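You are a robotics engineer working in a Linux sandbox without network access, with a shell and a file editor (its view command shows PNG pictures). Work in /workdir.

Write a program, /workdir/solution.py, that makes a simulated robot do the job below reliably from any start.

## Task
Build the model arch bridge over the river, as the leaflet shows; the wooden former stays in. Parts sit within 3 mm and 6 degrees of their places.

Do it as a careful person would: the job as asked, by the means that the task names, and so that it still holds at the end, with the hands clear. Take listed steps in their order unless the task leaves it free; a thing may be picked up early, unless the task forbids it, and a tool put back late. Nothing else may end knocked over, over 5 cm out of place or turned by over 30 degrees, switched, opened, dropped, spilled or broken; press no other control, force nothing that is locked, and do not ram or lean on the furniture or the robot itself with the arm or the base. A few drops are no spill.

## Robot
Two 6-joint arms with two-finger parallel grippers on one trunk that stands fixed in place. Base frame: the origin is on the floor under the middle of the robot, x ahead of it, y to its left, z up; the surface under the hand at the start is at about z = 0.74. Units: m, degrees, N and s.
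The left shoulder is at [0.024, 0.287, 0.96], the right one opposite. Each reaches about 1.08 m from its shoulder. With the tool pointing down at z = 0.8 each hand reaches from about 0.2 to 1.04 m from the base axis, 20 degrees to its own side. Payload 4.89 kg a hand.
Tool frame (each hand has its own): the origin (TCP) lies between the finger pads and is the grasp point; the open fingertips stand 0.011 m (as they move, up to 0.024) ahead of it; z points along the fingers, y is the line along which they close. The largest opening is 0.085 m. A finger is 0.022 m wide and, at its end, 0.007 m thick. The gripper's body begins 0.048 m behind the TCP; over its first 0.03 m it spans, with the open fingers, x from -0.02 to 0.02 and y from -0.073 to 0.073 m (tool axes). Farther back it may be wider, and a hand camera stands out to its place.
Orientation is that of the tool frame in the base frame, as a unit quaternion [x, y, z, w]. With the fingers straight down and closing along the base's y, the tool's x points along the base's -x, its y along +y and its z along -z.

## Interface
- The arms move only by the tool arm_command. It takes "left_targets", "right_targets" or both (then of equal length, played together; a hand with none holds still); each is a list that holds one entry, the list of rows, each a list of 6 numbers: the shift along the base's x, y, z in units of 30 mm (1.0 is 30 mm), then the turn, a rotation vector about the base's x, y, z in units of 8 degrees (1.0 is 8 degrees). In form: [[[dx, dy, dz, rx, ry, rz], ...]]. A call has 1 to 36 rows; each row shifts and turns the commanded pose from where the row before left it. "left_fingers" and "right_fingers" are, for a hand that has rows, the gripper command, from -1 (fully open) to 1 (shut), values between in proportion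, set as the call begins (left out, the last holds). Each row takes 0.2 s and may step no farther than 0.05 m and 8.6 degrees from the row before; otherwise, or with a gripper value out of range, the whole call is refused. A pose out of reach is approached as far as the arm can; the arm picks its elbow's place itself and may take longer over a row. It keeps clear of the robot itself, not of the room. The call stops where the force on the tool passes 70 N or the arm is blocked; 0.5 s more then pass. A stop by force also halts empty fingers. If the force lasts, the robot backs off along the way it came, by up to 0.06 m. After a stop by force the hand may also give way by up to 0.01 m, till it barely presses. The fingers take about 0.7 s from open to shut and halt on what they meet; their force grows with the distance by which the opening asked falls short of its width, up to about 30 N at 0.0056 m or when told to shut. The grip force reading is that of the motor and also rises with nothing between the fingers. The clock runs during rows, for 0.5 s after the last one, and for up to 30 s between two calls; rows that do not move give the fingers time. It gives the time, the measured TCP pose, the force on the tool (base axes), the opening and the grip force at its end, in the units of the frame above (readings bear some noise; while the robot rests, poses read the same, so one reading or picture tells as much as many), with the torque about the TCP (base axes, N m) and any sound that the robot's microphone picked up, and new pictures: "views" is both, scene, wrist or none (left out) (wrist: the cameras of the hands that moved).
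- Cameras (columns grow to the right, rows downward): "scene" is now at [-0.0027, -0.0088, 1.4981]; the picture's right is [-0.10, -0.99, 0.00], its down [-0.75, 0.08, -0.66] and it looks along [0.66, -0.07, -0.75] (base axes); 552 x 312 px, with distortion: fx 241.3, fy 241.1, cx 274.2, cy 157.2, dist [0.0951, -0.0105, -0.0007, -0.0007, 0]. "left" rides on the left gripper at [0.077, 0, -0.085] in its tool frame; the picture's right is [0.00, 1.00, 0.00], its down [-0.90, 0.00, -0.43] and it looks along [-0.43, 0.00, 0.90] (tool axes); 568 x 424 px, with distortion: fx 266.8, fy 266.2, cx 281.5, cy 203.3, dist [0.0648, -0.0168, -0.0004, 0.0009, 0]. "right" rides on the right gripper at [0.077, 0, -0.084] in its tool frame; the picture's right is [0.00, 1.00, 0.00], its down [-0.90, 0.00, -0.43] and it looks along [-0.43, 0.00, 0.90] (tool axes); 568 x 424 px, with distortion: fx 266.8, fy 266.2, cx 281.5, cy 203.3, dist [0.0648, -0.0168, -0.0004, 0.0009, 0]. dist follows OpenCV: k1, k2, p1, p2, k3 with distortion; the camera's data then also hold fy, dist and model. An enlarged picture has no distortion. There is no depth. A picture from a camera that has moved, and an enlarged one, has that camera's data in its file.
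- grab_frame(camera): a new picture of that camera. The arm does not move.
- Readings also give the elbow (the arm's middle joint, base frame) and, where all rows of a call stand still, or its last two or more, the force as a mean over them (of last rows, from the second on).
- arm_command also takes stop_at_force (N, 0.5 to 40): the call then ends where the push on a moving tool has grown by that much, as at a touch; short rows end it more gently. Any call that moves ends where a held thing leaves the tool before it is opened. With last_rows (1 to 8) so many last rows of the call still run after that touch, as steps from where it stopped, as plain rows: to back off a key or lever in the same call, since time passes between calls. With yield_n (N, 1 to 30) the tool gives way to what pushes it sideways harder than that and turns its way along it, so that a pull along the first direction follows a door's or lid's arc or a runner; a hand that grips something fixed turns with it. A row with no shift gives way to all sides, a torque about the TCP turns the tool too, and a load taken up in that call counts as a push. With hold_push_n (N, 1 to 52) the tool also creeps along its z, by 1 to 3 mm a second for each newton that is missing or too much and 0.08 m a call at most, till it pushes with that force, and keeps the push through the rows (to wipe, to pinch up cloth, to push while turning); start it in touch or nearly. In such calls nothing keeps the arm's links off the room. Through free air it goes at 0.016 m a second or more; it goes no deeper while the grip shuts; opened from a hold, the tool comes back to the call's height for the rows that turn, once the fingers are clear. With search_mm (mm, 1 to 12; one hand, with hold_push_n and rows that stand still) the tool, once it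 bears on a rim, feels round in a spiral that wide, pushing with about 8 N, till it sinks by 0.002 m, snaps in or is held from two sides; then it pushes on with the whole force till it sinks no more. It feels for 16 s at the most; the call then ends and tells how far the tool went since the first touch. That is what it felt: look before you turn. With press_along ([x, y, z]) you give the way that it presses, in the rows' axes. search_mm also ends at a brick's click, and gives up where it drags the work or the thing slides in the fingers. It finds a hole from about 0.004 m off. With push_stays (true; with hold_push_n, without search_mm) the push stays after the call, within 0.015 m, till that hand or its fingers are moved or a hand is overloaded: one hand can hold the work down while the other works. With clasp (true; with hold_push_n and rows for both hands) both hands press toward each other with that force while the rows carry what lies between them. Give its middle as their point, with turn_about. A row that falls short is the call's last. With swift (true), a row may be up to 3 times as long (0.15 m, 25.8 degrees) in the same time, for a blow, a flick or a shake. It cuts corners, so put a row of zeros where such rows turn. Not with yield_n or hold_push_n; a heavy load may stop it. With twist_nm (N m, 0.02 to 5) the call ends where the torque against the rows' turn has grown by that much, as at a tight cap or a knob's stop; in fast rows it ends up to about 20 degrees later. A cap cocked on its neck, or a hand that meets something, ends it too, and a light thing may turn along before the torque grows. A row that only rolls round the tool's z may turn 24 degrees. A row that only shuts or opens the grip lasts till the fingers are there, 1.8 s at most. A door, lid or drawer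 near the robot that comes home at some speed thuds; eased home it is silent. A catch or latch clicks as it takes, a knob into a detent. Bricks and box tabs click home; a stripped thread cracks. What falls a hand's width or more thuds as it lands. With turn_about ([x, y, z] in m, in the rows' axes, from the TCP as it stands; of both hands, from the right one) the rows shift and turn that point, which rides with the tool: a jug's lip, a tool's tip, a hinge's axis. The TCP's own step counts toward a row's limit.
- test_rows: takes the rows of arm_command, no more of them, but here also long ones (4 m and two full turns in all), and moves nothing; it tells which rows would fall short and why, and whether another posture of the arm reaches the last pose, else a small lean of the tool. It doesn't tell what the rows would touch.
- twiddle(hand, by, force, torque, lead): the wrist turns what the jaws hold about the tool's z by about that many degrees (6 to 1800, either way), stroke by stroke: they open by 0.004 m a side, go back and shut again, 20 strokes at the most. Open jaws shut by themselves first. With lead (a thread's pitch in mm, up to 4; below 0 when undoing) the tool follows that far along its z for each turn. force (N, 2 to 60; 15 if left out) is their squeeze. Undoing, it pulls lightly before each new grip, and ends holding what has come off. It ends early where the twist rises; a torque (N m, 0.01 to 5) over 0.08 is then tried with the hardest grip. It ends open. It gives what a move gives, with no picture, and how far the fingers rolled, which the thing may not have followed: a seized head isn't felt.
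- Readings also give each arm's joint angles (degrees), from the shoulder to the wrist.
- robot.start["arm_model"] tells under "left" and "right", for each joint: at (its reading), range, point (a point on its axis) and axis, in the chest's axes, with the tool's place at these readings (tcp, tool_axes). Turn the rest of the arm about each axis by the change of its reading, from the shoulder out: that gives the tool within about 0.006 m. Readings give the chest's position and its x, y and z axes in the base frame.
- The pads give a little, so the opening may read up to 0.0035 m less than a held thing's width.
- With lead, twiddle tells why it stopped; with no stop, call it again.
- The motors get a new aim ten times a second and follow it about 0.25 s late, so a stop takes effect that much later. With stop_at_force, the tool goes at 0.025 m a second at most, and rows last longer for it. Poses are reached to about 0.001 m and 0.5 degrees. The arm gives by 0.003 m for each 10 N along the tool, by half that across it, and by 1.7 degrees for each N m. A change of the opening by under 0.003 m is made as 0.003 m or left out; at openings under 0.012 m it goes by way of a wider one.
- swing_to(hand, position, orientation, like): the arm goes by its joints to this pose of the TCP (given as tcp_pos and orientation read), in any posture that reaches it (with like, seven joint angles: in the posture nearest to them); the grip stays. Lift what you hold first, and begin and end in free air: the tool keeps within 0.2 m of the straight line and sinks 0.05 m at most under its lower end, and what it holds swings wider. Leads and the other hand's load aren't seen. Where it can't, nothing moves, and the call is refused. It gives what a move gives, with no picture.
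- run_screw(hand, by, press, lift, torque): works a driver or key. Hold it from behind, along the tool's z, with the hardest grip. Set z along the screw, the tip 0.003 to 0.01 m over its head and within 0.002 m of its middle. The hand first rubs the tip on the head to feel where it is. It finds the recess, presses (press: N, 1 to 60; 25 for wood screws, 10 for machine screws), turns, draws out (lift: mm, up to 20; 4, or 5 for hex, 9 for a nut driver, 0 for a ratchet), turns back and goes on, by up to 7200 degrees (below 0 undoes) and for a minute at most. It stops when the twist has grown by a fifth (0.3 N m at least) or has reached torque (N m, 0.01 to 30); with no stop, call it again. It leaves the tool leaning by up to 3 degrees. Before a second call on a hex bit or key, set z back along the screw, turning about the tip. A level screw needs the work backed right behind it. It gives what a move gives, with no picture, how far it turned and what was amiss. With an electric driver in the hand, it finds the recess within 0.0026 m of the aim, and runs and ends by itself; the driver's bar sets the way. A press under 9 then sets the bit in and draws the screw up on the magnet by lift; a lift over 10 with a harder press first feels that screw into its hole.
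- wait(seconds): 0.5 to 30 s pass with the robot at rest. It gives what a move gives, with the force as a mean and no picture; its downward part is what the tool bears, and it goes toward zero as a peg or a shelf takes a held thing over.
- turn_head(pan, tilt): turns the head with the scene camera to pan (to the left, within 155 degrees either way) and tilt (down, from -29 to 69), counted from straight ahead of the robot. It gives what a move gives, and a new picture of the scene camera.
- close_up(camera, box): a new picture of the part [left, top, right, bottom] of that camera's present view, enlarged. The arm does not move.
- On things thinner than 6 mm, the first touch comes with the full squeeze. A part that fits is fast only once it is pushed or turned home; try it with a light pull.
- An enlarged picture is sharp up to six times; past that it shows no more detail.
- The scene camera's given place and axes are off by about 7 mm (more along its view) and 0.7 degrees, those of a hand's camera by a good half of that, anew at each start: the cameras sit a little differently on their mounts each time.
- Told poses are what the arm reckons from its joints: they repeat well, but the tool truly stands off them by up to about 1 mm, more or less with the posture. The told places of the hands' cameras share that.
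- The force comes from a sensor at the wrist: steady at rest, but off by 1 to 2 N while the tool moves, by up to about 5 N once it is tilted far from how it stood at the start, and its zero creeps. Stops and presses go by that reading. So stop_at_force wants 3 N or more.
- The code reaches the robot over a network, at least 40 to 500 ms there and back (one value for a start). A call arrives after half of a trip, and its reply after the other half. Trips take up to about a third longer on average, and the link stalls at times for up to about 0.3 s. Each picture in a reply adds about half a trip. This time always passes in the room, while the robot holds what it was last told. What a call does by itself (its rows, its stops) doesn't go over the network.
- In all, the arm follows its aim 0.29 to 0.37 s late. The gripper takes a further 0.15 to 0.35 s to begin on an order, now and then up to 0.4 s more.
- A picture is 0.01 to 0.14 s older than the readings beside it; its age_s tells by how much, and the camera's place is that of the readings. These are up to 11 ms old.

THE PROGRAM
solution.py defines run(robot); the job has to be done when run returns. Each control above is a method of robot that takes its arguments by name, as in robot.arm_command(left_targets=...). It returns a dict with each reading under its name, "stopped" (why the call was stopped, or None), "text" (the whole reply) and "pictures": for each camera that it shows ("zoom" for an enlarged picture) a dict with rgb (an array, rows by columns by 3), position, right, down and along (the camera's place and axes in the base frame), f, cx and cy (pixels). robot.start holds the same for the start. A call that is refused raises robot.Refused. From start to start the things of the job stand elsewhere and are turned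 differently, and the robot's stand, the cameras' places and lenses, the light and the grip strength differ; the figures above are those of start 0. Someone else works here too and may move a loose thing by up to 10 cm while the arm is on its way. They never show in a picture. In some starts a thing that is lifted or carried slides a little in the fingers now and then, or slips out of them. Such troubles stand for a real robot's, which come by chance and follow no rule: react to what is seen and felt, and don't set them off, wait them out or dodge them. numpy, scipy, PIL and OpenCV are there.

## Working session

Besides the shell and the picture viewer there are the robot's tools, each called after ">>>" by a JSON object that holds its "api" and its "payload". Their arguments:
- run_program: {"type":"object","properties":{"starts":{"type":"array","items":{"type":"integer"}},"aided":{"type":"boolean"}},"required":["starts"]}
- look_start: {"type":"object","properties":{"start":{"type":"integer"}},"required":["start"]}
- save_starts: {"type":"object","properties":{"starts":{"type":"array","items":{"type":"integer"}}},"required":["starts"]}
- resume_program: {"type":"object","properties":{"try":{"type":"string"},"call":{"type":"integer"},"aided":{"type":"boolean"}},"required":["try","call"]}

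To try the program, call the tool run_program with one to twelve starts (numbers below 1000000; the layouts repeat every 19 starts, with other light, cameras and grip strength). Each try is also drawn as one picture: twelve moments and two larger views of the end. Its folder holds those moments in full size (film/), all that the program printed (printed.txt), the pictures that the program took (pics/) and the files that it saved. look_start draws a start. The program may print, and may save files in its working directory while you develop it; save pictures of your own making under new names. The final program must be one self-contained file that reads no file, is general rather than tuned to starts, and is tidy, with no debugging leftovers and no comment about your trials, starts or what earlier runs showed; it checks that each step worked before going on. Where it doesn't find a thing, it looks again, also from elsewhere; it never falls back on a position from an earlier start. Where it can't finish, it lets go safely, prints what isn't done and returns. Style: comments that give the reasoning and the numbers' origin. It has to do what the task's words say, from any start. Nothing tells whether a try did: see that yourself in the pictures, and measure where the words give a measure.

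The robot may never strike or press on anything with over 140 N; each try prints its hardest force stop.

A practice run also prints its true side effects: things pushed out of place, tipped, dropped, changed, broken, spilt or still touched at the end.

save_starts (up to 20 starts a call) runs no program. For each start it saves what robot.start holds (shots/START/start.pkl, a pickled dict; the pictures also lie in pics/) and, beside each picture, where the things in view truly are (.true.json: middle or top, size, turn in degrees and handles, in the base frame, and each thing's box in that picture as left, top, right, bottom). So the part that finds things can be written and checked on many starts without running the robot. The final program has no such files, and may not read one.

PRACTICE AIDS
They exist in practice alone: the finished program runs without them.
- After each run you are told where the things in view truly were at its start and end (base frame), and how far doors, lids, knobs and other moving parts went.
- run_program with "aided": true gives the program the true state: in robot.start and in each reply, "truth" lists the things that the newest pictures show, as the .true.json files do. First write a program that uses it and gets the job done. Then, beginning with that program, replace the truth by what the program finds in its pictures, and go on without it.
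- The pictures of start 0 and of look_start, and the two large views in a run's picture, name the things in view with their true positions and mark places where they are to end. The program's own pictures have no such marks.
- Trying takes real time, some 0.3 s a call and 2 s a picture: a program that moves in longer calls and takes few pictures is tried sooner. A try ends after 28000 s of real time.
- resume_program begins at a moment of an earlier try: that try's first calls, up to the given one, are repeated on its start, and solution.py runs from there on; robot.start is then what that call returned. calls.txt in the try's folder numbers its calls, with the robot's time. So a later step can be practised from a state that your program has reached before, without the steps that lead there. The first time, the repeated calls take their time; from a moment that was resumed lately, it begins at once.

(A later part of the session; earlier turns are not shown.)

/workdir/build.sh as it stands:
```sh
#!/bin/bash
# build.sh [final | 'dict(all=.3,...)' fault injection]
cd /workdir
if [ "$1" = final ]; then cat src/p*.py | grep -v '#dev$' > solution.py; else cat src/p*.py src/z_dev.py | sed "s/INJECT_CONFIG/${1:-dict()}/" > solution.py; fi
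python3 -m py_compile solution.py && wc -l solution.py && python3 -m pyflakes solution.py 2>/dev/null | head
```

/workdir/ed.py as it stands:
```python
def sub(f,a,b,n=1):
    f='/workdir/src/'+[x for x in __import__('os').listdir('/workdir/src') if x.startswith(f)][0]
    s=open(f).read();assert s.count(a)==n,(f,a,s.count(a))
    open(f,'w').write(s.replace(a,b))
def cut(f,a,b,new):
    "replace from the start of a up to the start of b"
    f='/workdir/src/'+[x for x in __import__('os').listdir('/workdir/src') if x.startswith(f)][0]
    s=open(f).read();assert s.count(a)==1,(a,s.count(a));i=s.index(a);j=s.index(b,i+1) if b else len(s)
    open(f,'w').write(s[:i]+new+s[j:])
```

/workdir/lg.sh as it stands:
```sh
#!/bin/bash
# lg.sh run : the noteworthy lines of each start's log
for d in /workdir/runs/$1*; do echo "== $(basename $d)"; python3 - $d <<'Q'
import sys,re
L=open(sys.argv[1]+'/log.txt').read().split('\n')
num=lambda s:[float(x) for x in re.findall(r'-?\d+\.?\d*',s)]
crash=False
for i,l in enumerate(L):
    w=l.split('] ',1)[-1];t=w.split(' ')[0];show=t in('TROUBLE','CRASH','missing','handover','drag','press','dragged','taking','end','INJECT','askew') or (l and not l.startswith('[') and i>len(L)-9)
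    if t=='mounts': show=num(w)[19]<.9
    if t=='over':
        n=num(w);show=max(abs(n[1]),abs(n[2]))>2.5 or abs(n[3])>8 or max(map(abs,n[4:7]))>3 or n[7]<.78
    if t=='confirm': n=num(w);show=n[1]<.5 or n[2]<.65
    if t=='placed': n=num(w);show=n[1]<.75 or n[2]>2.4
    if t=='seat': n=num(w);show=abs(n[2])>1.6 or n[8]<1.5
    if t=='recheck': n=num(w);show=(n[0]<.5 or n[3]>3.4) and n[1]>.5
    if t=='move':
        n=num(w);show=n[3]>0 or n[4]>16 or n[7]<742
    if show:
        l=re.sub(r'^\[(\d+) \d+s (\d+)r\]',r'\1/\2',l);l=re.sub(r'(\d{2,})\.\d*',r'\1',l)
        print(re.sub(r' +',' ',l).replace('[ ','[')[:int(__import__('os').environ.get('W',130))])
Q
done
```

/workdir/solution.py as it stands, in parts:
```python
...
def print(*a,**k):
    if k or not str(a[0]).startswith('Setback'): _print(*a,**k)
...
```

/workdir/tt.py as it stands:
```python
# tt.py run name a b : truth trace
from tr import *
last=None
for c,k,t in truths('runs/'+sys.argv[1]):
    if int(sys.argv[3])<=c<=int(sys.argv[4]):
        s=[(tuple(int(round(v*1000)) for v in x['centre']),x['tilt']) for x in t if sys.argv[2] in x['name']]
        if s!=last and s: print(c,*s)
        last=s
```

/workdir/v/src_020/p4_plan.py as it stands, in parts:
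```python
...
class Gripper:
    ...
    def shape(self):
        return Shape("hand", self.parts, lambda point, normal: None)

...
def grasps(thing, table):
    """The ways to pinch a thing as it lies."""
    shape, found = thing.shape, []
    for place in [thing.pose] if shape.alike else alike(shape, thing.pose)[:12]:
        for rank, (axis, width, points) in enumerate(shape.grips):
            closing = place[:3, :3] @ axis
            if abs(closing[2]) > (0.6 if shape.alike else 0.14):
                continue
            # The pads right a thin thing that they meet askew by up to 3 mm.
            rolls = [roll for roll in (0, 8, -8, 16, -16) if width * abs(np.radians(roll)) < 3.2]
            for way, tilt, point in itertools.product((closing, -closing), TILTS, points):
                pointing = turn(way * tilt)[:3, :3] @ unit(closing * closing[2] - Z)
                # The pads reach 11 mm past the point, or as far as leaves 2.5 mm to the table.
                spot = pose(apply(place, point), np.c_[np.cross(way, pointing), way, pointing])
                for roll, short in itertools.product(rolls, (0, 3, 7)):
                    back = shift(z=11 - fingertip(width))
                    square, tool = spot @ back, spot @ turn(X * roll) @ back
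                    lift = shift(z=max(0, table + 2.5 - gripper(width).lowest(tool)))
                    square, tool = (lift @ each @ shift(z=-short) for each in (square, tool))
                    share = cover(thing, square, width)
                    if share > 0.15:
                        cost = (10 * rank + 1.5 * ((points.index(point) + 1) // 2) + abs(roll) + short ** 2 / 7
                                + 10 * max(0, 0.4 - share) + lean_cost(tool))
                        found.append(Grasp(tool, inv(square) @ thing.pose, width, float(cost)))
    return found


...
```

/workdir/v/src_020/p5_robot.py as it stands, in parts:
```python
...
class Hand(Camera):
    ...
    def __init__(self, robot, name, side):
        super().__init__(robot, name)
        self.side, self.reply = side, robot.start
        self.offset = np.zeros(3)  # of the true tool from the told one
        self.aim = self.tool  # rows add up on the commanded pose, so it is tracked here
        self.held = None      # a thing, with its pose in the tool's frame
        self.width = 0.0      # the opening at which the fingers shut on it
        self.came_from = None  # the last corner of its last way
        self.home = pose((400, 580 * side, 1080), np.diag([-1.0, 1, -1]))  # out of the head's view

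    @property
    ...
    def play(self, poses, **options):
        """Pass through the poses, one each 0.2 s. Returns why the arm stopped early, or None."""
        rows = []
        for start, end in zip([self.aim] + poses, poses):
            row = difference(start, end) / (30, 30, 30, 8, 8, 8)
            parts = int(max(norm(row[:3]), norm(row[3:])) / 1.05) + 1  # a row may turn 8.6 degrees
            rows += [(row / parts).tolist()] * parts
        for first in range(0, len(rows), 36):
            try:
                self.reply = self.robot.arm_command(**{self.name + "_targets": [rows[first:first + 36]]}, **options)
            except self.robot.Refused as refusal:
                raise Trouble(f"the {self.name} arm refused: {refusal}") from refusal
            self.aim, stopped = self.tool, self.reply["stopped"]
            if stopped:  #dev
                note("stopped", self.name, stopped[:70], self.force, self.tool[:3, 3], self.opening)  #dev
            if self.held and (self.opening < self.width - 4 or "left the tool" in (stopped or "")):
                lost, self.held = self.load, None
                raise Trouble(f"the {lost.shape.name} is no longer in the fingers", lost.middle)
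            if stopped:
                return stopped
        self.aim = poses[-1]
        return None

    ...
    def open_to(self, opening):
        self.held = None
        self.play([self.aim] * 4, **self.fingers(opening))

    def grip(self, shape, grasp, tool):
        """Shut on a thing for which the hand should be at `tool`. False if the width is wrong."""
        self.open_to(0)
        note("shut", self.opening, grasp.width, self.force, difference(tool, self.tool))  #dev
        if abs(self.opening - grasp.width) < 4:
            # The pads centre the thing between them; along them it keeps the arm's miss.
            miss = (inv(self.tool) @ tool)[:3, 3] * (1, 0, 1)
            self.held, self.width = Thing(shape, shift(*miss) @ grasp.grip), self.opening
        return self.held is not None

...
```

View /workdir/v/o.png

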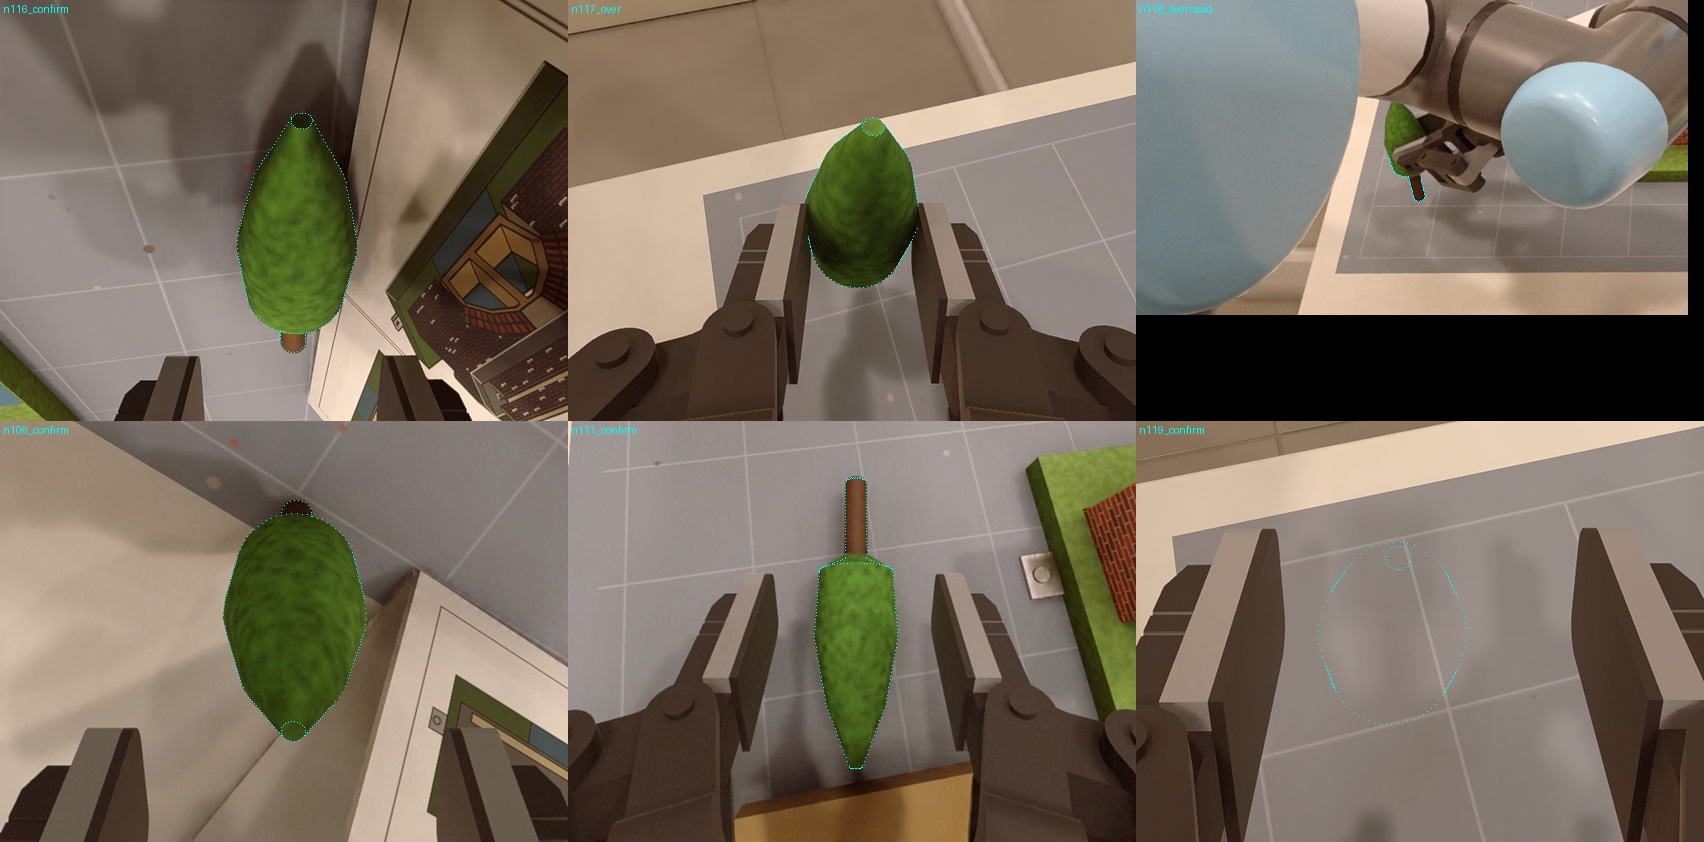

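```bash
cd /workdir && python3 tt.py 020_start37 tree 439 470; awk -F'[][ ]' '$2>=439 && $2<=462' runs/020_start37/log.txt | grep -v -E "recheck|stock|guides|overhead" | cut -c1-210 | sed 's/  */ /g'; grep -h -B2 "left the tool" runs/01[5-9]*/log.txt runs/020*/log.txt | grep -E "stopped|shut" | sed 's/  */ /g; s/(.* hand): the held thing left the tool; the comma*//' | cut -c1-120 | paste - - | awk '{print $5,$6,$(NF-13),$(NF-12),$(NF-11),$(NF-10),$(NF-9)}' | head -0; for f in runs/01[5-9]*/log.txt runs/020*/log.txt; do echo -n "$(echo $f | cut -d/ -f2): "; grep -c "^\[.*\] shut" $f | tr '\n' ' '; grep -E "left the tool|INJECT" $f | sed -E 's/.*INJECT ([a-z]+).*/I/; s/.*in row ([0-9]+).*/r\1/' | tr '\n' ' '; echo; done
```

```text
439 ((607, 99, 754), 88) ((860, 211, 795), 0)
445 ((608, 99, 754), 88) ((860, 211, 795), 0)
446 ((607, 141, 813), 0) ((860, 211, 795), 0)
449 ((606, 140, 804), 0) ((860, 211, 795), 0)
450 ((606, 140, 791), 1) ((860, 211, 795), 0)
452 ((607, 140, 791), 0) ((860, 211, 795), 0)
453 ((606, 140, 791), 0) ((860, 211, 795), 0)
460 ((607, 140, 791), 0) ((860, 211, 795), 0)
461 ((560, -13, 787), 148) ((860, 211, 795), 0)
462 ((529, -93, 755), 88) ((860, 211, 795), 0)
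[439 1178s 1119r] confirm #118 0.58 0.93 [ 1.55 -0.74 0.14]
[439 1178s 1131r] move tree left [607.35 99.75 754.4 ] 1 14.31 to [605.48 140.02 740.09] [ 0.37 0.72 -0.58] [ 0.48 0.28 -0.83] 43.80 43.80
[442 1201s 1142r] confirm #119 0.64 0.98 [-0.39 -0.46 0.03]
[445 1208s 1146r] shut 29.70 29.80 [-2.3 -1.4 0.3] [ 0.15 0.11 0.37 -0.12 0.04 0.17]
[448 1215s 1152r] over #120 [ 0.01 0.43 0.24 -0.13 0.55 -0.55] 0.99
[450 1223s 1157r] seat [ 0.24 -0.19 0.41 0.15 -0.36 0.08] [-1.6 0.3 9.4]
[455 1230s 1161r] confirm #122 0.77 0.98 [1.03 0.61 1.65]
[455 1230s 1167r] move tree left [606.51 140.63 791.09] 0 2.30 to [859.46 27.98 744.08] [-0. 0. -1.] [-0. -0. -1.] 43.80 43.80
[457 1241s 1172r] confirm #123 0.79 0.98 [-0.33 -0.32 -2.7 ]
[460 1248s 1176r] shut 29.70 29.80 [-0.3 0.5 1.4] [ 0.1 -0.72 -0.53 -0.16 0.02 0.05]
[461 1250s 1178r] stopped left stopped in row 6 (left hand): the held thing left the tool; the comman [-1.1 -0.1 0.8] [605.68 139.79 953.17] 0.00
[461 1250s 1178r] TROUBLE the tree is no longer in the fingers
015_start12: 16 
015_start14: 20 r5 r10 
015_start18: 16 
015_start2: 15 
016_start23: 18 I I I I 
016_start25: 22 r8 I I I 
016_start26: 19 I I r4 r4 I I 
016_start27: 21 I I I 
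017_start28: 9 I r11 I 
017_start29: 20 I I I 
017_start30: 21 I I r6 I 
017_start32: 19 I I I 
018_start24: 14 r5 r10 
018_start34: 24 I I I 
018_start35: 12 I 
018_start36: 24 r6 I I 
019_start24: 51 I I 
019_start34: 19 I I I 
019_start35: 19 I 
019_start36: 20 r13 r6 I I 
020_start37: 25 r7 I I r6 
020_start38: 24 r10 r5 I I r29 r13 
020_start39: 20 I I 
020_start40: 20 I I I 
```

```bash
cd /workdir && cp solution.py v/sol_020.py && cat > exp1.py <<'Q'
import numpy as np
ASK=ASKED
def run(robot):
    p=np.array(robot.start['left_tcp_pos'])*1000;d=(np.array([p[0],p[1],811.7])-p)/30/12
    def go(rows,**k):
        r=robot.arm_command(left_targets=[rows],**k)
        print(r['stopped'] and r['stopped'][:60],r['left_tcp_pos'],r['left_opening'],r['left_finger_force'],[(x['centre'],x['tilt']) for x in r['truth'] if 'tree' in x['name']][:1])
    go([[*d,0,0,0]]*12)
    go([[0]*6]*4,left_fingers=1-ASK/42.6)
    go([[0,0,.5,0,0,0]]+[[0,0,1,0,0,0]]*4+[[0,0,.3,0,0,0]]+[[0]*6]*3)
    go([[0]*6]*8)
Q
sed s/ASKED/28/ exp1.py > solution.py
```

```text
(no output)
```

>>> {"api": "resume_program", "payload": {"try": "020_start37", "call": 457, "aided": true}}

```text
start 37: the program ran to its end; ended at 1250 s after 4 calls; force stops 0; side effects: none; picture: runs/021_start37/film.png
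truly, at the start (base frame, m): brick abutment middle [0.546, 0.176, 0.765], turned -162.0 degrees; curved brick spandrel middle [0.829, 0.344, 0.763], turned -165.0 degrees; brick abutment middle [0.578, -0.109, 0.765], turned 35.0 degrees; curved brick spandrel middle [0.783, -0.1, 0.763], turned 116.0 degrees; wooden arch former middle [0.646, 0.194, 0.77], turned -66.0 degrees; brick arch segment middle [0.686, 0.383, 0.749], turned 171.0 degrees; brick arch segment middle [0.663, -0.11, 0.749], turned -118.0 degrees; brick arch segment middle [0.942, 0.253, 0.749], turned -141.0 degrees; brick arch segment middle [0.708, 0.302, 0.749], turned 52.0 degrees; keystone middle [0.615, 0.081, 0.749], turned -150.0 degrees; road deck middle [0.941, 0.092, 0.746], turned -92.0 degrees; parapet wall middle [0.819, 0.406, 0.751], turned -2.0 degrees; parapet wall middle [0.881, -0.186, 0.751], turned 3.0 degrees; model poplar tree middle [0.862, 0.268, 0.791], turned 111.0 degrees; model poplar tree middle [0.989, -0.136, 0.791], turned -165.0 degrees; plastered partition middle [0.711, -0.283, 0.79], turned -90.0 degrees
truly, at the end (base frame, m): brick abutment middle [0.805, 0.2, 0.773], turned 90.0 degrees; curved brick spandrel middle [0.806, 0.052, 0.815], turned -90.0 degrees; brick abutment middle [0.806, 0.04, 0.773], turned -90.0 degrees; curved brick spandrel middle [0.806, 0.188, 0.815], turned 90.0 degrees; wooden arch former middle [0.806, 0.12, 0.78], turned 90.0 degrees; brick arch segment middle [0.807, 0.093, 0.813], turned -90.0 degrees; brick arch segment middle [0.806, 0.072, 0.797], turned 90.0 degrees; brick arch segment middle [0.806, 0.147, 0.813], turned -90.0 degrees; brick arch segment middle [0.806, 0.168, 0.797], turned -90.0 degrees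; keystone middle [0.807, 0.12, 0.819], turned -90.0 degrees; road deck middle [0.806, 0.12, 0.834], turned -90.0 degrees; parapet wall middle [0.786, 0.12, 0.846], turned -90.0 degrees; parapet wall middle [0.826, 0.12, 0.846], turned 90.0 degrees; model poplar tree middle [0.62, 0.206, 0.755], turned 169.0 degrees
None [0.6064, 0.1408, 0.8112] 0.0445 0.1 [([0.606, 0.14, 0.791], 0)]
None [0.6064, 0.1408, 0.8114] 0.0297 23.5 [([0.606, 0.14, 0.791], 0)]
stopped in row 6 (left hand): the held thing left the tool;  [0.6061, 0.1407, 0.9496] 0.0283 0.0 [([0.621, 0.208, 0.756], 88)]
None [0.6061, 0.1407, 0.9496] 0.0283 0.0 [([0.62, 0.206, 0.755], 88)]
```

```bash
cd /workdir && python3 - <<'Q'
from ed import *
sub('p5','''            if self.held and (self.opening < self.width - 4 or "left the tool" in (stopped or "")):''',
'''            if self.held and (self.opening < self.empty or "left the tool" in (stopped or "")):''')
sub('p5','''        self.held = None      # a thing, with its pose in the tool's frame
        self.width = 0.0      # the opening at which the fingers shut on it
        self.came_from = None  # the last corner of its last way
''','''        self.held = None       # a thing, with its pose in the tool's frame
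        self.width = 0.0       # the opening at which the fingers shut on it
        self.empty = 0.0       # the opening under which it is gone
        self.came_from = None  # the last corner of the hand's last way
''')
sub('p5','''        self.open_to(0)
''','''        # A hard squeeze shoots a round thing away like a pip if it slips; 2 mm still give over 20 N.
        asked = 0 if shape.alike else grasp.width - 2
        self.open_to(asked)
        self.empty = max(asked + 0.7, grasp.width - 4)
''')
sub('p5','''        if abs(self.opening - grasp.width) < 4:''','''        if self.empty < self.opening < grasp.width + 4:''')
sub('p4','''                for roll, short in itertools.product(rolls, (0, 3, 7)):''','''                for roll, short in itertools.product(rolls, shorts):''')
sub('p4','''    shape, found = thing.shape, []
''','''    shape, found = thing.shape, []
    shorts = (0, 3, 7) if shape.alike else (0, 3)  # shallower grips; a round thing would pop off the tips
''')
Q
./lg.sh 020_start38 | sed -n '60,140p' | grep -v "missing.*\[\]"
```

```text
711/2223 TROUBLE no tree is to be seen
806/2498 TROUBLE no tree is to be seen
859/2652 recheck parapet True 0.81 3.00 0.83 3.87 2.96 False
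939/2899 TROUBLE no tree is to be seen
968/2968 missing #224 tree 0.47 [750 -137 781]; [0]
968/2970 recheck parapet True 0.83 3.00 0.80 3.97 3.09 False
968/2974 move tree right [750 -137 780] 0 12 to [544 -249 739] [-0.3 -0.05 -0.95] [0.06 -0.21 -0.98] 43 43
970/2982 confirm #225 0.28 0.65 [-5.04 0.93 -1.68]
970/2982 TROUBLE the tree isn't where it was thought to be
1105/3379 TROUBLE no tree is to be seen
```

```bash
cd /workdir && ./build.sh 'dict(all=.13,most=3,at=(.1,.5),seed=5)'
```

```text
2222 solution.py
```

>>> {"api": "run_program", "payload": {"starts": [41,42,43,44,45,46,47,48], "aided": true}}

```text
start 41: the program ran to its end; ended at 1872 s after 582 calls; force stops 0; side effects: none; picture: runs/022_start41/film.png
truly, at the start (base frame, m): brick abutment middle [0.495, 0.154, 0.765], turned -21.0 degrees; curved brick spandrel middle [0.653, 0.236, 0.763], turned 15.0 degrees; brick abutment middle [0.542, -0.09, 0.765], turned 42.0 degrees; curved brick spandrel middle [0.67, -0.191, 0.763], turned -72.0 degrees; wooden arch former middle [0.822, 0.306, 0.77], turned -91.0 degrees; brick arch segment middle [0.597, 0.128, 0.749], turned 107.0 degrees; brick arch segment middle [0.521, 0.039, 0.749], turned 153.0 degrees; brick arch segment middle [0.825, 0.209, 0.749], turned -60.0 degrees; brick arch segment middle [0.572, -0.19, 0.749], turned 52.0 degrees; keystone middle [0.622, -0.033, 0.749], turned -44.0 degrees; road deck middle [0.844, -0.003, 0.746], turned -83.0 degrees; parapet wall middle [0.582, 0.314, 0.751], turned 7.0 degrees; parapet wall middle [0.49, -0.264, 0.751], turned 11.0 degrees; model poplar tree middle [0.854, -0.218, 0.791], turned 134.0 degrees; model poplar tree middle [0.852, -0.297, 0.791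], turned 47.0 degrees; plastered partition middle [0.611, -0.383, 0.79], turned -90.0 degrees
truly, at the end (base frame, m): brick abutment middle [0.706, -0.06, 0.773], turned -90.0 degrees; curved brick spandrel middle [0.445, -0.14, 0.763], turned 90.0 degrees; brick abutment middle [0.706, 0.1, 0.773], turned 90.0 degrees; curved brick spandrel middle [0.53, -0.009, 0.76], turned -119.0 degrees; wooden arch former middle [0.705, 0.02, 0.78], turned 90.0 degrees; brick arch segment middle [0.706, -0.029, 0.797], turned 90.0 degrees; brick arch segment middle [0.705, -0.007, 0.813], turned 90.0 degrees; brick arch segment middle [0.705, 0.047, 0.813], turned -90.0 degrees; brick arch segment middle [0.706, 0.068, 0.797], turned 90.0 degrees; keystone middle [0.442, 0.005, 0.753], turned -40.0 degrees; road deck middle [0.506, 0.14, 0.746], turned 30.0 degrees; parapet wall middle [0.582, 0.314, 0.751], turned 7.0 degrees; parapet wall middle [0.49, -0.264, 0.751], turned 11.0 degrees; model poplar tree middle [0.854, -0.218, 0.791], turned 134.0 degrees; model poplar tree middle [0.852, -0.297, 0.791], turned 47.0 degrees; door panel middle [0.611, -0.473, 0.775], turned -90.0 degrees
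Not done: 1 x keystone.
Not done: 2 x spandrel.
Not done: 1 x deck.
Not done: 2 x parapet.
Not done: 2 x tree.

start 42: the program ran to its end; ended at 1100 s after 421 calls; force stops 0; side effects: none; picture: runs/022_start42/film.png
truly, at the start (base frame, m): brick abutment middle [0.701, 0.207, 0.765], turned 96.0 degrees; curved brick spandrel middle [0.784, 0.176, 0.763], turned 107.0 degrees; brick abutment middle [0.686, -0.23, 0.765], turned 24.0 degrees; curved brick spandrel middle [0.796, -0.223, 0.763], turned 15.0 degrees; wooden arch former middle [0.612, -0.026, 0.77], turned -173.0 degrees; brick arch segment middle [0.863, 0.132, 0.749], turned -9.0 degrees; brick arch segment middle [0.736, -0.364, 0.749], turned -98.0 degrees; brick arch segment middle [0.57, 0.145, 0.749], turned -131.0 degrees; brick arch segment middle [0.601, -0.274, 0.749], turned 49.0 degrees; keystone middle [0.634, 0.042, 0.749], turned -56.0 degrees; road deck middle [0.941, 0.101, 0.746], turned -88.0 degrees; parapet wall middle [0.866, 0.266, 0.751], turned 11.0 degrees; parapet wall middle [0.88, -0.33, 0.751], turned 0.0 degrees; model poplar tree middle [0.62, -0.098, 0.791], turned -5.0 degrees; model poplar tree middle [0.932, -0.159, 0.791], turned 171.0 degrees; plastered partition middle [0.711, -0.433, 0.79], turned -90.0 degrees
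truly, at the end (base frame, m): brick abutment middle [0.806, 0.05, 0.773], turned 90.0 degrees; curved brick spandrel middle [0.806, 0.038, 0.815], turned 90.0 degrees; brick abutment middle [0.806, -0.11, 0.773], turned -90.0 degrees; curved brick spandrel middle [0.806, -0.099, 0.815], turned -90.0 degrees; wooden arch former middle [0.806, -0.03, 0.78], turned -90.0 degrees; brick arch segment middle [0.807, -0.003, 0.813], turned 90.0 degrees; brick arch segment middle [0.805, -0.057, 0.813], turned -90.0 degrees; brick arch segment middle [0.805, 0.018, 0.797], turned -90.0 degrees; brick arch segment middle [0.806, -0.078, 0.797], turned 90.0 degrees; keystone middle [0.805, -0.03, 0.819], turned 90.0 degrees; road deck middle [0.806, -0.03, 0.834], turned -90.0 degrees; parapet wall middle [0.786, -0.03, 0.846], turned 90.0 degrees; parapet wall middle [0.826, -0.03, 0.846], turned 90.0 degrees; model poplar tree middle [0.86, 0.062, 0.795], turned -14.0 degrees; door panel middle [0.711, -0.523, 0.775], turned -90.0 degrees

start 43: the program ran to its end; ended at 1652 s after 641 calls; force stops 0; side effects: none; picture: runs/022_start43/film.png
truly, at the start (base frame, m): brick abutment middle [0.719, 0.262, 0.765], turned 16.0 degrees; curved brick spandrel middle [0.819, 0.219, 0.763], turned 87.0 degrees; brick abutment middle [0.616, -0.204, 0.765], turned -155.0 degrees; curved brick spandrel middle [0.806, -0.203, 0.763], turned 70.0 degrees; wooden arch former middle [0.889, 0.212, 0.77], turned -86.0 degrees; brick arch segment middle [0.958, 0.235, 0.749], turned -26.0 degrees; brick arch segment middle [0.689, -0.113, 0.749], turned 152.0 degrees; brick arch segment middle [0.575, 0.203, 0.749], turned 87.0 degrees; brick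 arch segment middle [0.734, -0.032, 0.749], turned -10.0 degrees; keystone middle [0.663, 0.097, 0.749], turned 93.0 degrees; road deck middle [0.937, 0.026, 0.746], turned -94.0 degrees; parapet wall middle [0.904, 0.307, 0.751], turned 6.0 degrees; parapet wall middle [0.98, -0.252, 0.751], turned 17.0 degrees; model poplar tree middle [0.735, 0.094, 0.791], turned 157.0 degrees; model poplar tree middle [0.615, 0.038, 0.791], turned 67.0 degrees; plastered partition middle [0.711, -0.383, 0.79], turned -90.0 degrees
truly, at the end (base frame, m): brick abutment middle [0.806, -0.06, 0.773], turned -90.0 degrees; curved brick spandrel middle [0.806, 0.088, 0.815], turned 90.0 degrees; brick abutment middle [0.805, 0.1, 0.773], turned 90.0 degrees; curved brick spandrel middle [0.806, -0.048, 0.815], turned -90.0 degrees; wooden arch former middle [0.806, 0.02, 0.78], turned 90.0 degrees; brick arch segment middle [0.807, -0.007, 0.813], turned 90.0 degrees; brick arch segment middle [0.807, -0.028, 0.797], turned -90.0 degrees; brick arch segment middle [0.806, 0.047, 0.813], turned 90.0 degrees; brick arch segment middle [0.805, 0.068, 0.797], turned 90.0 degrees; keystone middle [0.806, 0.02, 0.819], turned 90.0 degrees; road deck middle [0.805, 0.021, 0.834], turned -90.0 degrees; parapet wall middle [0.785, 0.021, 0.846], turned -90.0 degrees; parapet wall middle [0.825, 0.021, 0.846], turned 90.0 degrees; model poplar tree middle [0.859, 0.111, 0.795], turned 167.0 degrees; model poplar tree middle [0.859, -0.072, 0.795], turned -16.0 degrees; door panel middle [0.711, -0.473, 0.775], turned -90.0 degrees

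start 44: the program ran to its end; ended at 1816 s after 656 calls; force stops 0; side effects: none; picture: runs/022_start44/film.png
truly, at the start (base frame, m): brick abutment middle [0.668, 0.263, 0.765], turned -73.0 degrees; curved brick spandrel middle [0.758, 0.288, 0.763], turned 116.0 degrees; brick abutment middle [0.504, -0.107, 0.765], turned 95.0 degrees; curved brick spandrel middle [0.679, -0.15, 0.763], turned 121.0 degrees; wooden arch former middle [0.855, 0.276, 0.77], turned -127.0 degrees; brick arch segment middle [0.847, 0.039, 0.749], turned -176.0 degrees; brick arch segment middle [0.601, -0.139, 0.749], turned 157.0 degrees; brick arch segment middle [0.663, 0.185, 0.749], turned 131.0 degrees; brick arch segment middle [0.639, 0.027, 0.749], turned 34.0 degrees; keystone middle [0.661, 0.119, 0.749], turned 85.0 degrees; road deck middle [0.545, 0.09, 0.746], turned 78.0 degrees; parapet wall middle [0.741, 0.372, 0.751], turned -8.0 degrees; parapet wall middle [0.773, -0.243, 0.751], turned 168.0 degrees; model poplar tree middle [0.874, 0.165, 0.791], turned -96.0 degrees; model poplar tree middle [0.823, -0.072, 0.791], turned -2.0 degrees; plastered partition middle [0.661, -0.333, 0.79], turned -90.0 degrees
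truly, at the end (base frame, m): brick abutment middle [0.756, -0.01, 0.773], turned -90.0 degrees; curved brick spandrel middle [0.756, 0.001, 0.815], turned -90.0 degrees; brick abutment middle [0.756, 0.15, 0.773], turned 90.0 degrees; curved brick spandrel middle [0.756, 0.138, 0.815], turned 90.0 degrees; wooden arch former middle [0.756, 0.069, 0.78], turned 90.0 degrees; brick arch segment middle [0.756, 0.043, 0.813], turned 90.0 degrees; brick arch segment middle [0.756, 0.096, 0.813], turned 90.0 degrees; brick arch segment middle [0.757, 0.118, 0.797], turned -90.0 degrees; brick arch segment middle [0.756, 0.021, 0.797], turned -90.0 degrees; keystone middle [0.756, 0.069, 0.819], turned -90.0 degrees; road deck middle [0.756, 0.069, 0.834], turned -90.0 degrees; parapet wall middle [0.736, 0.069, 0.846], turned 90.0 degrees; parapet wall middle [0.775, 0.069, 0.846], turned -90.0 degrees; model poplar tree middle [0.81, 0.162, 0.795], turned 73.0 degrees; model poplar tree middle [0.81, -0.022, 0.795], turned 46.0 degrees; door panel middle [0.661, -0.423, 0.775], turned -90.0 degrees

start 45: the program ran to its end; ended at 1348 s after 461 calls; force stops 0; side effects: none; picture: runs/022_start45/film.png
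truly, at the start (base frame, m): brick abutment middle [0.72, 0.207, 0.765], turned 175.0 degrees; curved brick spandrel middle [0.798, 0.182, 0.763], turned 102.0 degrees; brick abutment middle [0.621, -0.129, 0.765], turned 165.0 degrees; curved brick spandrel middle [0.721, -0.121, 0.763], turned 141.0 degrees; wooden arch former middle [0.883, 0.171, 0.77], turned -86.0 degrees; brick arch segment middle [0.693, 0.009, 0.749], turned 17.0 degrees; brick arch segment middle [0.609, 0.019, 0.749], turned -49.0 degrees; brick arch segment middle [0.944, 0.143, 0.749], turned -155.0 degrees; brick arch segment middle [0.602, 0.147, 0.749], turned 57.0 degrees; keystone middle [0.761, -0.274, 0.749], turned -37.0 degrees; road deck middle [0.938, -0.109, 0.746], turned -85.0 degrees; parapet wall middle [0.845, 0.272, 0.751], turned 5.0 degrees; parapet wall middle [0.733, -0.343, 0.751], turned -7.0 degrees; model poplar tree middle [0.962, -0.28, 0.791], turned 89.0 degrees; model poplar tree middle [0.514, -0.103, 0.791], turned 137.0 degrees; plastered partition middle [0.711, -0.433, 0.79], turned -90.0 degrees
truly, at the end (base frame, m): brick abutment middle [0.806, -0.11, 0.773], turned -90.0 degrees; curved brick spandrel middle [0.806, 0.038, 0.815], turned 90.0 degrees; brick abutment middle [0.806, 0.05, 0.773], turned 90.0 degrees; curved brick spandrel middle [0.806, -0.098, 0.815], turned -90.0 degrees; wooden arch former middle [0.806, -0.03, 0.78], turned 90.0 degrees; brick arch segment middle [0.805, -0.057, 0.813], turned -90.0 degrees; brick arch segment middle [0.806, -0.078, 0.797], turned 90.0 degrees; brick arch segment middle [0.805, -0.003, 0.813], turned -90.0 degrees; brick arch segment middle [0.806, 0.018, 0.797], turned -90.0 degrees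; keystone middle [0.805, -0.03, 0.819], turned -90.0 degrees; road deck middle [0.806, -0.03, 0.834], turned -90.0 degrees; parapet wall middle [0.826, -0.03, 0.846], turned 90.0 degrees; parapet wall middle [0.786, -0.03, 0.846], turned 90.0 degrees; model poplar tree middle [0.86, -0.122, 0.795], turned -110.0 degrees; model poplar tree middle [0.86, 0.061, 0.795], turned 56.0 degrees; door panel middle [0.711, -0.523, 0.775], turned -90.0 degrees

start 46: the program ran to its end; ended at 3026 s after 1024 calls; force stops 0; side effects: ab tree0 on the floor; picture: runs/022_start46/film.png
truly, at the start (base frame, m): brick abutment middle [0.548, 0.2, 0.765], turned -100.0 degrees; curved brick spandrel middle [0.7, 0.337, 0.763], turned 8.0 degrees; brick abutment middle [0.604, 0.039, 0.765], turned 115.0 degrees; curved brick spandrel middle [0.762, -0.101, 0.763], turned -93.0 degrees; wooden arch former middle [0.869, 0.275, 0.77], turned 94.0 degrees; brick arch segment middle [0.651, 0.253, 0.749], turned -94.0 degrees; brick arch segment middle [0.667, -0.038, 0.749], turned -169.0 degrees; brick arch segment middle [0.571, 0.345, 0.749], turned 74.0 degrees; brick arch segment middle [0.611, 0.165, 0.749], turned -166.0 degrees; keystone middle [0.676, 0.187, 0.749], turned 46.0 degrees; road deck middle [0.882, 0.089, 0.746], turned -94.0 degrees; parapet wall middle [0.754, 0.415, 0.751], turned -168.0 degrees; parapet wall middle [0.626, -0.149, 0.751], turned 42.0 degrees; model poplar tree middle [0.815, -0.012, 0.791], turned -79.0 degrees; model poplar tree middle [0.523, 0.041, 0.791], turned 40.0 degrees; plastered partition middle [0.661, -0.283, 0.79], turned -90.0 degrees
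truly, at the end (base frame, m): brick abutment middle [0.756, 0.2, 0.773], turned 90.0 degrees; curved brick spandrel middle [0.756, 0.188, 0.815], turned 90.0 degrees; brick abutment middle [0.756, 0.04, 0.773], turned -90.0 degrees; curved brick spandrel middle [0.756, 0.052, 0.815], turned -90.0 degrees; wooden arch former middle [0.756, 0.119, 0.78], turned -90.0 degrees; brick arch segment middle [0.755, 0.168, 0.797], turned 90.0 degrees; brick arch segment middle [0.756, 0.146, 0.813], turned -90.0 degrees; brick arch segment middle [0.756, 0.093, 0.813], turned 90.0 degrees; brick arch segment middle [0.755, 0.071, 0.797], turned 90.0 degrees; keystone middle [0.756, 0.12, 0.819], turned 90.0 degrees; road deck middle [0.756, 0.12, 0.834], turned -90.0 degrees; parapet wall middle [0.777, 0.12, 0.846], turned -90.0 degrees; parapet wall middle [0.737, 0.12, 0.846], turned 90.0 degrees; model poplar tree middle [0.17, 0.827, 0.015], turned 44.0 degrees; model poplar tree middle [0.81, 0.029, 0.795], turned 31.0 degrees
Not done: 1 x tree.

start 47: the program ran to its end; ended at 1518 s after 490 calls; force stops 0; side effects: none; picture: runs/022_start47/film.png
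truly, at the start (base frame, m): brick abutment middle [0.662, 0.186, 0.765], turned 14.0 degrees; curved brick spandrel middle [0.577, 0.093, 0.763], turned -71.0 degrees; brick abutment middle [0.552, -0.194, 0.765], turned -164.0 degrees; curved brick spandrel middle [0.717, -0.195, 0.763], turned -74.0 degrees; wooden arch former middle [0.877, 0.213, 0.77], turned -35.0 degrees; brick arch segment middle [0.589, -0.057, 0.749], turned -117.0 degrees; brick arch segment middle [0.962, -0.176, 0.749], turned 161.0 degrees; brick arch segment middle [0.555, 0.212, 0.749], turned -44.0 degrees; brick arch segment middle [0.659, 0.059, 0.749], turned -84.0 degrees; keystone middle [0.639, -0.256, 0.749], turned 86.0 degrees; road deck middle [0.89, 0.022, 0.746], turned -88.0 degrees; parapet wall middle [0.797, 0.303, 0.751], turned 170.0 degrees; parapet wall middle [0.798, -0.3, 0.751], turned 10.0 degrees; model poplar tree middle [0.703, -0.113, 0.791], turned 15.0 degrees; model poplar tree middle [0.818, -0.111, 0.791], turned 131.0 degrees; plastered partition middle [0.661, -0.383, 0.79], turned -90.0 degrees
truly, at the end (base frame, m): brick abutment middle [0.756, 0.1, 0.773], turned 90.0 degrees; curved brick spandrel middle [0.756, 0.088, 0.815], turned 91.0 degrees; brick abutment middle [0.756, -0.06, 0.773], turned -90.0 degrees; curved brick spandrel middle [0.756, -0.048, 0.815], turned -90.0 degrees; wooden arch former middle [0.756, 0.02, 0.78], turned 90.0 degrees; brick arch segment middle [0.756, 0.068, 0.797], turned -90.0 degrees; brick arch segment middle [0.757, 0.047, 0.813], turned -90.0 degrees; brick arch segment middle [0.756, -0.029, 0.797], turned 90.0 degrees; brick arch segment middle [0.756, -0.007, 0.813], turned 90.0 degrees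; keystone middle [0.756, 0.02, 0.819], turned 90.0 degrees; road deck middle [0.755, 0.02, 0.834], turned 90.0 degrees; parapet wall middle [0.735, 0.02, 0.846], turned 90.0 degrees; parapet wall middle [0.775, 0.019, 0.846], turned 90.0 degrees; model poplar tree middle [0.809, 0.112, 0.795], turned 6.0 degrees; model poplar tree middle [0.809, -0.072, 0.795], turned 80.0 degrees; door panel middle [0.661, -0.473, 0.775], turned -90.0 degrees

start 48: the program ran to its end; ended at 885 s after 343 calls; force stops 0; side effects: none; picture: runs/022_start48/film.png
truly, at the start (base frame, m): brick abutment middle [0.593, 0.12, 0.765], turned 118.0 degrees; curved brick spandrel middle [0.673, 0.239, 0.763], turned -99.0 degrees; brick abutment middle [0.594, -0.054, 0.765], turned 111.0 degrees; curved brick spandrel middle [0.651, -0.195, 0.763], turned 87.0 degrees; wooden arch former middle [0.794, 0.222, 0.77], turned -78.0 degrees; brick arch segment middle [0.908, 0.251, 0.749], turned 101.0 degrees; brick arch segment middle [0.513, 0.081, 0.749], turned 28.0 degrees; brick arch segment middle [0.474, 0.17, 0.749], turned 66.0 degrees; brick arch segment middle [0.475, -0.061, 0.749], turned -5.0 degrees; keystone middle [0.516, -0.189, 0.749], turned 68.0 degrees; road deck middle [0.858, -0.003, 0.746], turned -89.0 degrees; parapet wall middle [0.731, 0.32, 0.751], turned 2.0 degrees; parapet wall middle [0.593, -0.266, 0.751], turned 175.0 degrees; model poplar tree middle [0.866, -0.258, 0.791], turned 9.0 degrees; model poplar tree middle [0.864, -0.182, 0.791], turned 70.0 degrees; plastered partition middle [0.611, -0.383, 0.79], turned -90.0 degrees
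truly, at the end (base frame, m): brick abutment middle [0.706, 0.1, 0.773], turned 90.0 degrees; curved brick spandrel middle [0.706, -0.049, 0.815], turned -90.0 degrees; brick abutment middle [0.706, -0.06, 0.773], turned -90.0 degrees; curved brick spandrel middle [0.706, 0.088, 0.815], turned 90.0 degrees; wooden arch former middle [0.706, 0.019, 0.78], turned -90.0 degrees; brick arch segment middle [0.707, 0.046, 0.813], turned 90.0 degrees; brick arch segment middle [0.706, 0.068, 0.797], turned -90.0 degrees; brick arch segment middle [0.706, -0.029, 0.797], turned -90.0 degrees; brick arch segment middle [0.707, -0.007, 0.813], turned -90.0 degrees; keystone middle [0.706, 0.019, 0.819], turned 90.0 degrees; road deck middle [0.706, 0.019, 0.834], turned 90.0 degrees; parapet wall middle [0.726, 0.019, 0.846], turned 90.0 degrees; parapet wall middle [0.686, 0.02, 0.846], turned -90.0 degrees; model poplar tree middle [0.76, -0.072, 0.795], turned -126.0 degrees; model poplar tree middle [0.76, 0.111, 0.795], turned -104.0 degrees; door panel middle [0.611, -0.473, 0.775], turned -90.0 degrees
```

```bash
cd /workdir; python3 tr.py 022; W=115 ./lg.sh 022_start41 | grep -v "missing.*\[\]" | head -70; W=115 ./lg.sh 022_start46 | grep -v "missing.*\[\]" | head -40
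```

```text
022_start41 ab0.5 ab0.5 sp99.0 sp99.0 fo0.7 se0.5 se0.4 se0.9 se0.6 ke99.0 de99.0 wa99.0 wa99.0 tr99.0 tr99.0
022_start42 ab0.5 ab0.5 sp0.5 sp0.8 fo0.5 se0.7 se0.9 se1.5 se0.6 ke0.7 de0.5 wa0.5 wa0.5 tr0.5 tr0.7
022_start43 ab0.7 ab0.5 sp0.5 sp0.5 fo0.5 se0.7 se1.6 se0.8 se1.4 ke0.5 de1.4 wa1.4 wa1.4 tr1.0 tr0.7
022_start44 ab0.5 ab0.5 sp0.5 sp0.8 fo0.8 se1.4 se0.4 se0.5 se0.4 ke0.8 de0.8 wa1.0 wa0.8 tr0.5 tr0.5/1
022_start45 ab0.5 ab0.5 sp0.5 sp0.5 fo0.5 se0.5 se0.9 se0.9 se0.6 ke0.7 de0.5 wa0.5 wa0.5 tr0.8 tr0.5/1
022_start46 ab0.5 ab0.5 sp0.5 sp0.5 fo0.8 se0.7 se0.6 se0.5 se0.4 ke0.5 de0.5 wa1.4 wa1.4 tr99.0 tr1.3/1
022_start47 ab0.5 ab0.5 sp0.5 sp0.5 fo0.5 se0.5 se0.4 se1.5 se0.4 ke0.5 de0.7 wa1.0 wa0.7 tr0.7 tr0.7
022_start48 ab0.5 ab0.5 sp0.5 sp0.8 fo0.8 se0.5 se0.4 se1.4 se1.4 ke0.8 de0.8 wa0.8 wa0.5 tr0.8 tr0.5
== 022_start41
139/353 confirm #40 0.40 0.94 [-0.28 -0.36 -0.5 ]
229/530 INJECT deck [790 5.92 870] 16 36
231/533 TROUBLE the deck is no longer in the fingers
247/578 missing #69 deck 0.88 [798 -1. 793]; [0]
247/579 recheck keystone True 0.16 0.58 0.49 12 12 True
247/580 recheck arch segment True 0.85 1.53 0.95 13 12 True
247/580 recheck arch segment True 0.45 0.87 0.00 0.00 0.00 True
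251/608 missing #71 keystone 0.82 [501 -14 753]; [1]
251/610 move deck right [798 -1.32 792] 0 22 to [504 140 739] [-0.27 0.1 -0.96] [0.12 0.07 -0.99] 69 69
282/674 recheck spandrel False 0.82 3.00 0.88 4.69 1.47 False
282/675 recheck arch segment True 0.71 2.09 0.60 16 16 True
282/676 move spandrel right [703 88 814] 0 8.24 to [444 -139 739] [0. -0. -1.] [-0. -0. -1.] 57 57
295/708 seat [0.13 0.09 0.03 -0.05 -0.04 0.1 ] [-0.1 -0.1 0.8]
316/742 move spandrel right [705 -47 814] 0 10 to [564 -139 739] [0. 0. -1.] [-0. -0. -1.] 57 57
323/758 INJECT spandrel [668 -71 835] 6 17
325/762 TROUBLE the spandrel is no longer in the fingers
343/796 recheck keystone False 0.17 2.34 0.23 5.09 4.43 False
343/797 recheck arch segment False 0.11 3.00 0.36 8.08 7.29 False
343/830 missing #90 spandrel 0.79 [530 -8. 759]; arch segm 0.76 [615 69 748]; keystone 0.64 [917 78 780]; [2, 0, 1]
359/878 move arch segment right [691 47 811] 0 18 to [704 -2.54 804] [0.02 0.21 -0.98] [0. -0.21 -0.98] 57 57
409/1021 move keystone right [916 78 779] 1 35 to [669 -207 762] [0.57 0.12 -0.82] [0.57 0.33 -0.76] 26 31
417/1050 TROUBLE the fingers didn't shut on the keystone's width
434/1093 missing #111 keystone 0.65 [978 189 844]; [5]
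434/1099 TROUBLE no keystone can be brought to its seat
448/1140 missing #115 keystone 0.64 [919 78 782]; [5]
448/1171 move keystone right [918 77 781] 5 37 to [660 -207 762] [0.56 0.1 -0.82] [0.59 -0.34 -0.74] 31 31
456/1195 TROUBLE the fingers didn't shut on the keystone's width
471/1229 missing #120 keystone 0.61 [970 160 849]; [4]
471/1232 TROUBLE no keystone can be brought to its seat
485/1268 missing #124 keystone 0.65 [922 79 778]; [1]
485/1303 move keystone right [921 78 777] 1 61 to [660 -191 762] [0.51 0.22 -0.84] [-0.54 -0.31 -0.79] 23 31
487/1323 TROUBLE the keystone lies a little elsewhere
487/1337 move keystone right [916 79 777] 1 48 to [655 -199 762] [0.52 0.3 -0.8 ] [0. -0.52 -0.86] 26 31
494/1353 TROUBLE the fingers didn't shut on the keystone's width
509/1390 missing #130 keystone 0.58 [973 184 853]; [5]
509/1391 TROUBLE no keystone can be brought to its seat
523/1427 missing #134 keystone 0.61 [916 76 785]; [1]
523/1436 move keystone left [916 76 785] 1 34 to [556 -144 762] [0.54 0.1 -0.84] [0.32 -0.55 -0.78] 31 31
531/1456 TROUBLE the fingers didn't shut on the keystone's width
547/1491 missing #139 keystone 0.58 [923 162 770]; [1]
547/1495 TROUBLE no keystone can be brought to its seat
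561/1532 missing #143 keystone 0.60 [694 108 799]; [5]
561/1571 drag keystone left [693 108 836] [0. 0. -1.] [-38 22 0. ]
563/1589 confirm #144 0.31 0.55 [-4.4 2.41 -2.85]
563/1589 TROUBLE the keystone isn't where it was thought to be
579/1620 missing #148 keystone 0.54 [707 -58 799]; [0]
579/1623 move keystone right [706 -58 798] 0 12 to [564 -139 739] [-0.03 0. -1. ] [0.1 0. -1. ] 60 60
581/1632 confirm #149 0.44 0.49 [1.58 -6.42 0.88]
581/1632 TROUBLE the keystone isn't where it was thought to be
582/1635 end 7
== 022_start46
51/175 move tree right [815 -12 791] 0 6.41 to [475 -100 740] [0. -0. -1.] [-0. 0. -1.] 43 43
61/202 seat [-0.06 -0.52 0.9 0.35 0.19 -0.11] [-0.5 0.3 -0.1]
122/297 TROUBLE the former is no longer in the fingers
138/349 missing #36 former 0.85 [887 255 770]; [0]
144/368 INJECT former [856 223 854] 7 17
146/371 TROUBLE the former is no longer in the fingers
160/406 missing #41 former 0.78 [894 151 768]; [4]
160/408 move former left [894 151 767 ] 4 39 to [488 196 783] [0. -0.56 -0.83] [-0.77 -0.33 -0.55] 73 73
176/450 move former right [474 222 788] 5 14 to [755 120 750] [0.2 -0.35 -0.91] [-0. 0.83 -0.56] 46 46
184/467 TROUBLE the former is no longer in the fingers
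203/524 missing #50 former 0.84 [490 192 770]; [0]
312/723 TROUBLE the spandrel is no longer in the fingers
333/772 missing #85 spandrel 0.78 [780 -109 763]; [0]
439/1022 TROUBLE the tree is no longer in the fingers
539/1307 TROUBLE no tree is to be seen
637/1577 TROUBLE no tree is to be seen
777/1978 TROUBLE no tree is to be seen
809/2062 missing #185 tree 0.49 [803 52 792]; [0]
809/2267 drag tree left [803 50 868] [0.22 -0.13 -0.97] [44 4.99 0. ]
817/2303 press [-0.2 0.1 0.1] [-0.1 0.02 -2.82 0.04 -0.11 0.2 ]
818/2306 dragged [-0.7 -0.2 0.1] [44 4.12 -2.82 -0.07 -0.08 0.19]
820/2307 confirm #187 0.10 0.26 [-3.54 0.43 1.06]
820/2307 TROUBLE the tree isn't where it was thought to be
846/2367 missing #193 tree 0.48 [818 75 789]; [0]
846/2386 move tree left [817 74 789] 0 29 to [555 79 740] [-0.29 -0.29 -0.91] [-0.15 0.15 -0.98] 38 43
848/2407 confirm #194 0.11 0.26 [-3.23 -0.54 8.21]
848/2407 TROUBLE the tree isn't where it was thought to be
871/2464 missing #200 tree 0.47 [804 70 778]; [0]
871/2646 drag tree left [813 75 852] [0. 0. -1.] [7.15 29 0. ]
873/2667 confirm #201 0.08 0.25 [-4.18 -1.39 1.97]
873/2667 TROUBLE the tree isn't where it was thought to be
945/2892 missing #216 tree 0.46 [803 53 802]; [0]
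945/3030 drag tree left [800 49 876] [0. 0. -1.] [44 2.48 0. ]
948/3059 confirm #217 0.04 0.33 [-8.2 2.64 -0.92]
948/3059 TROUBLE the tree isn't where it was thought to be
971/3122 missing #223 tree 0.58 [811 70 778]; [0]
971/3211 drag tree left [816 79 851] [0. 0. -1.] [19 2.46 0. ]
973/3232 confirm #224 0.07 0.17 [-3.81 0.28 -18]
973/3232 TROUBLE the tree isn't where it was thought to be
```

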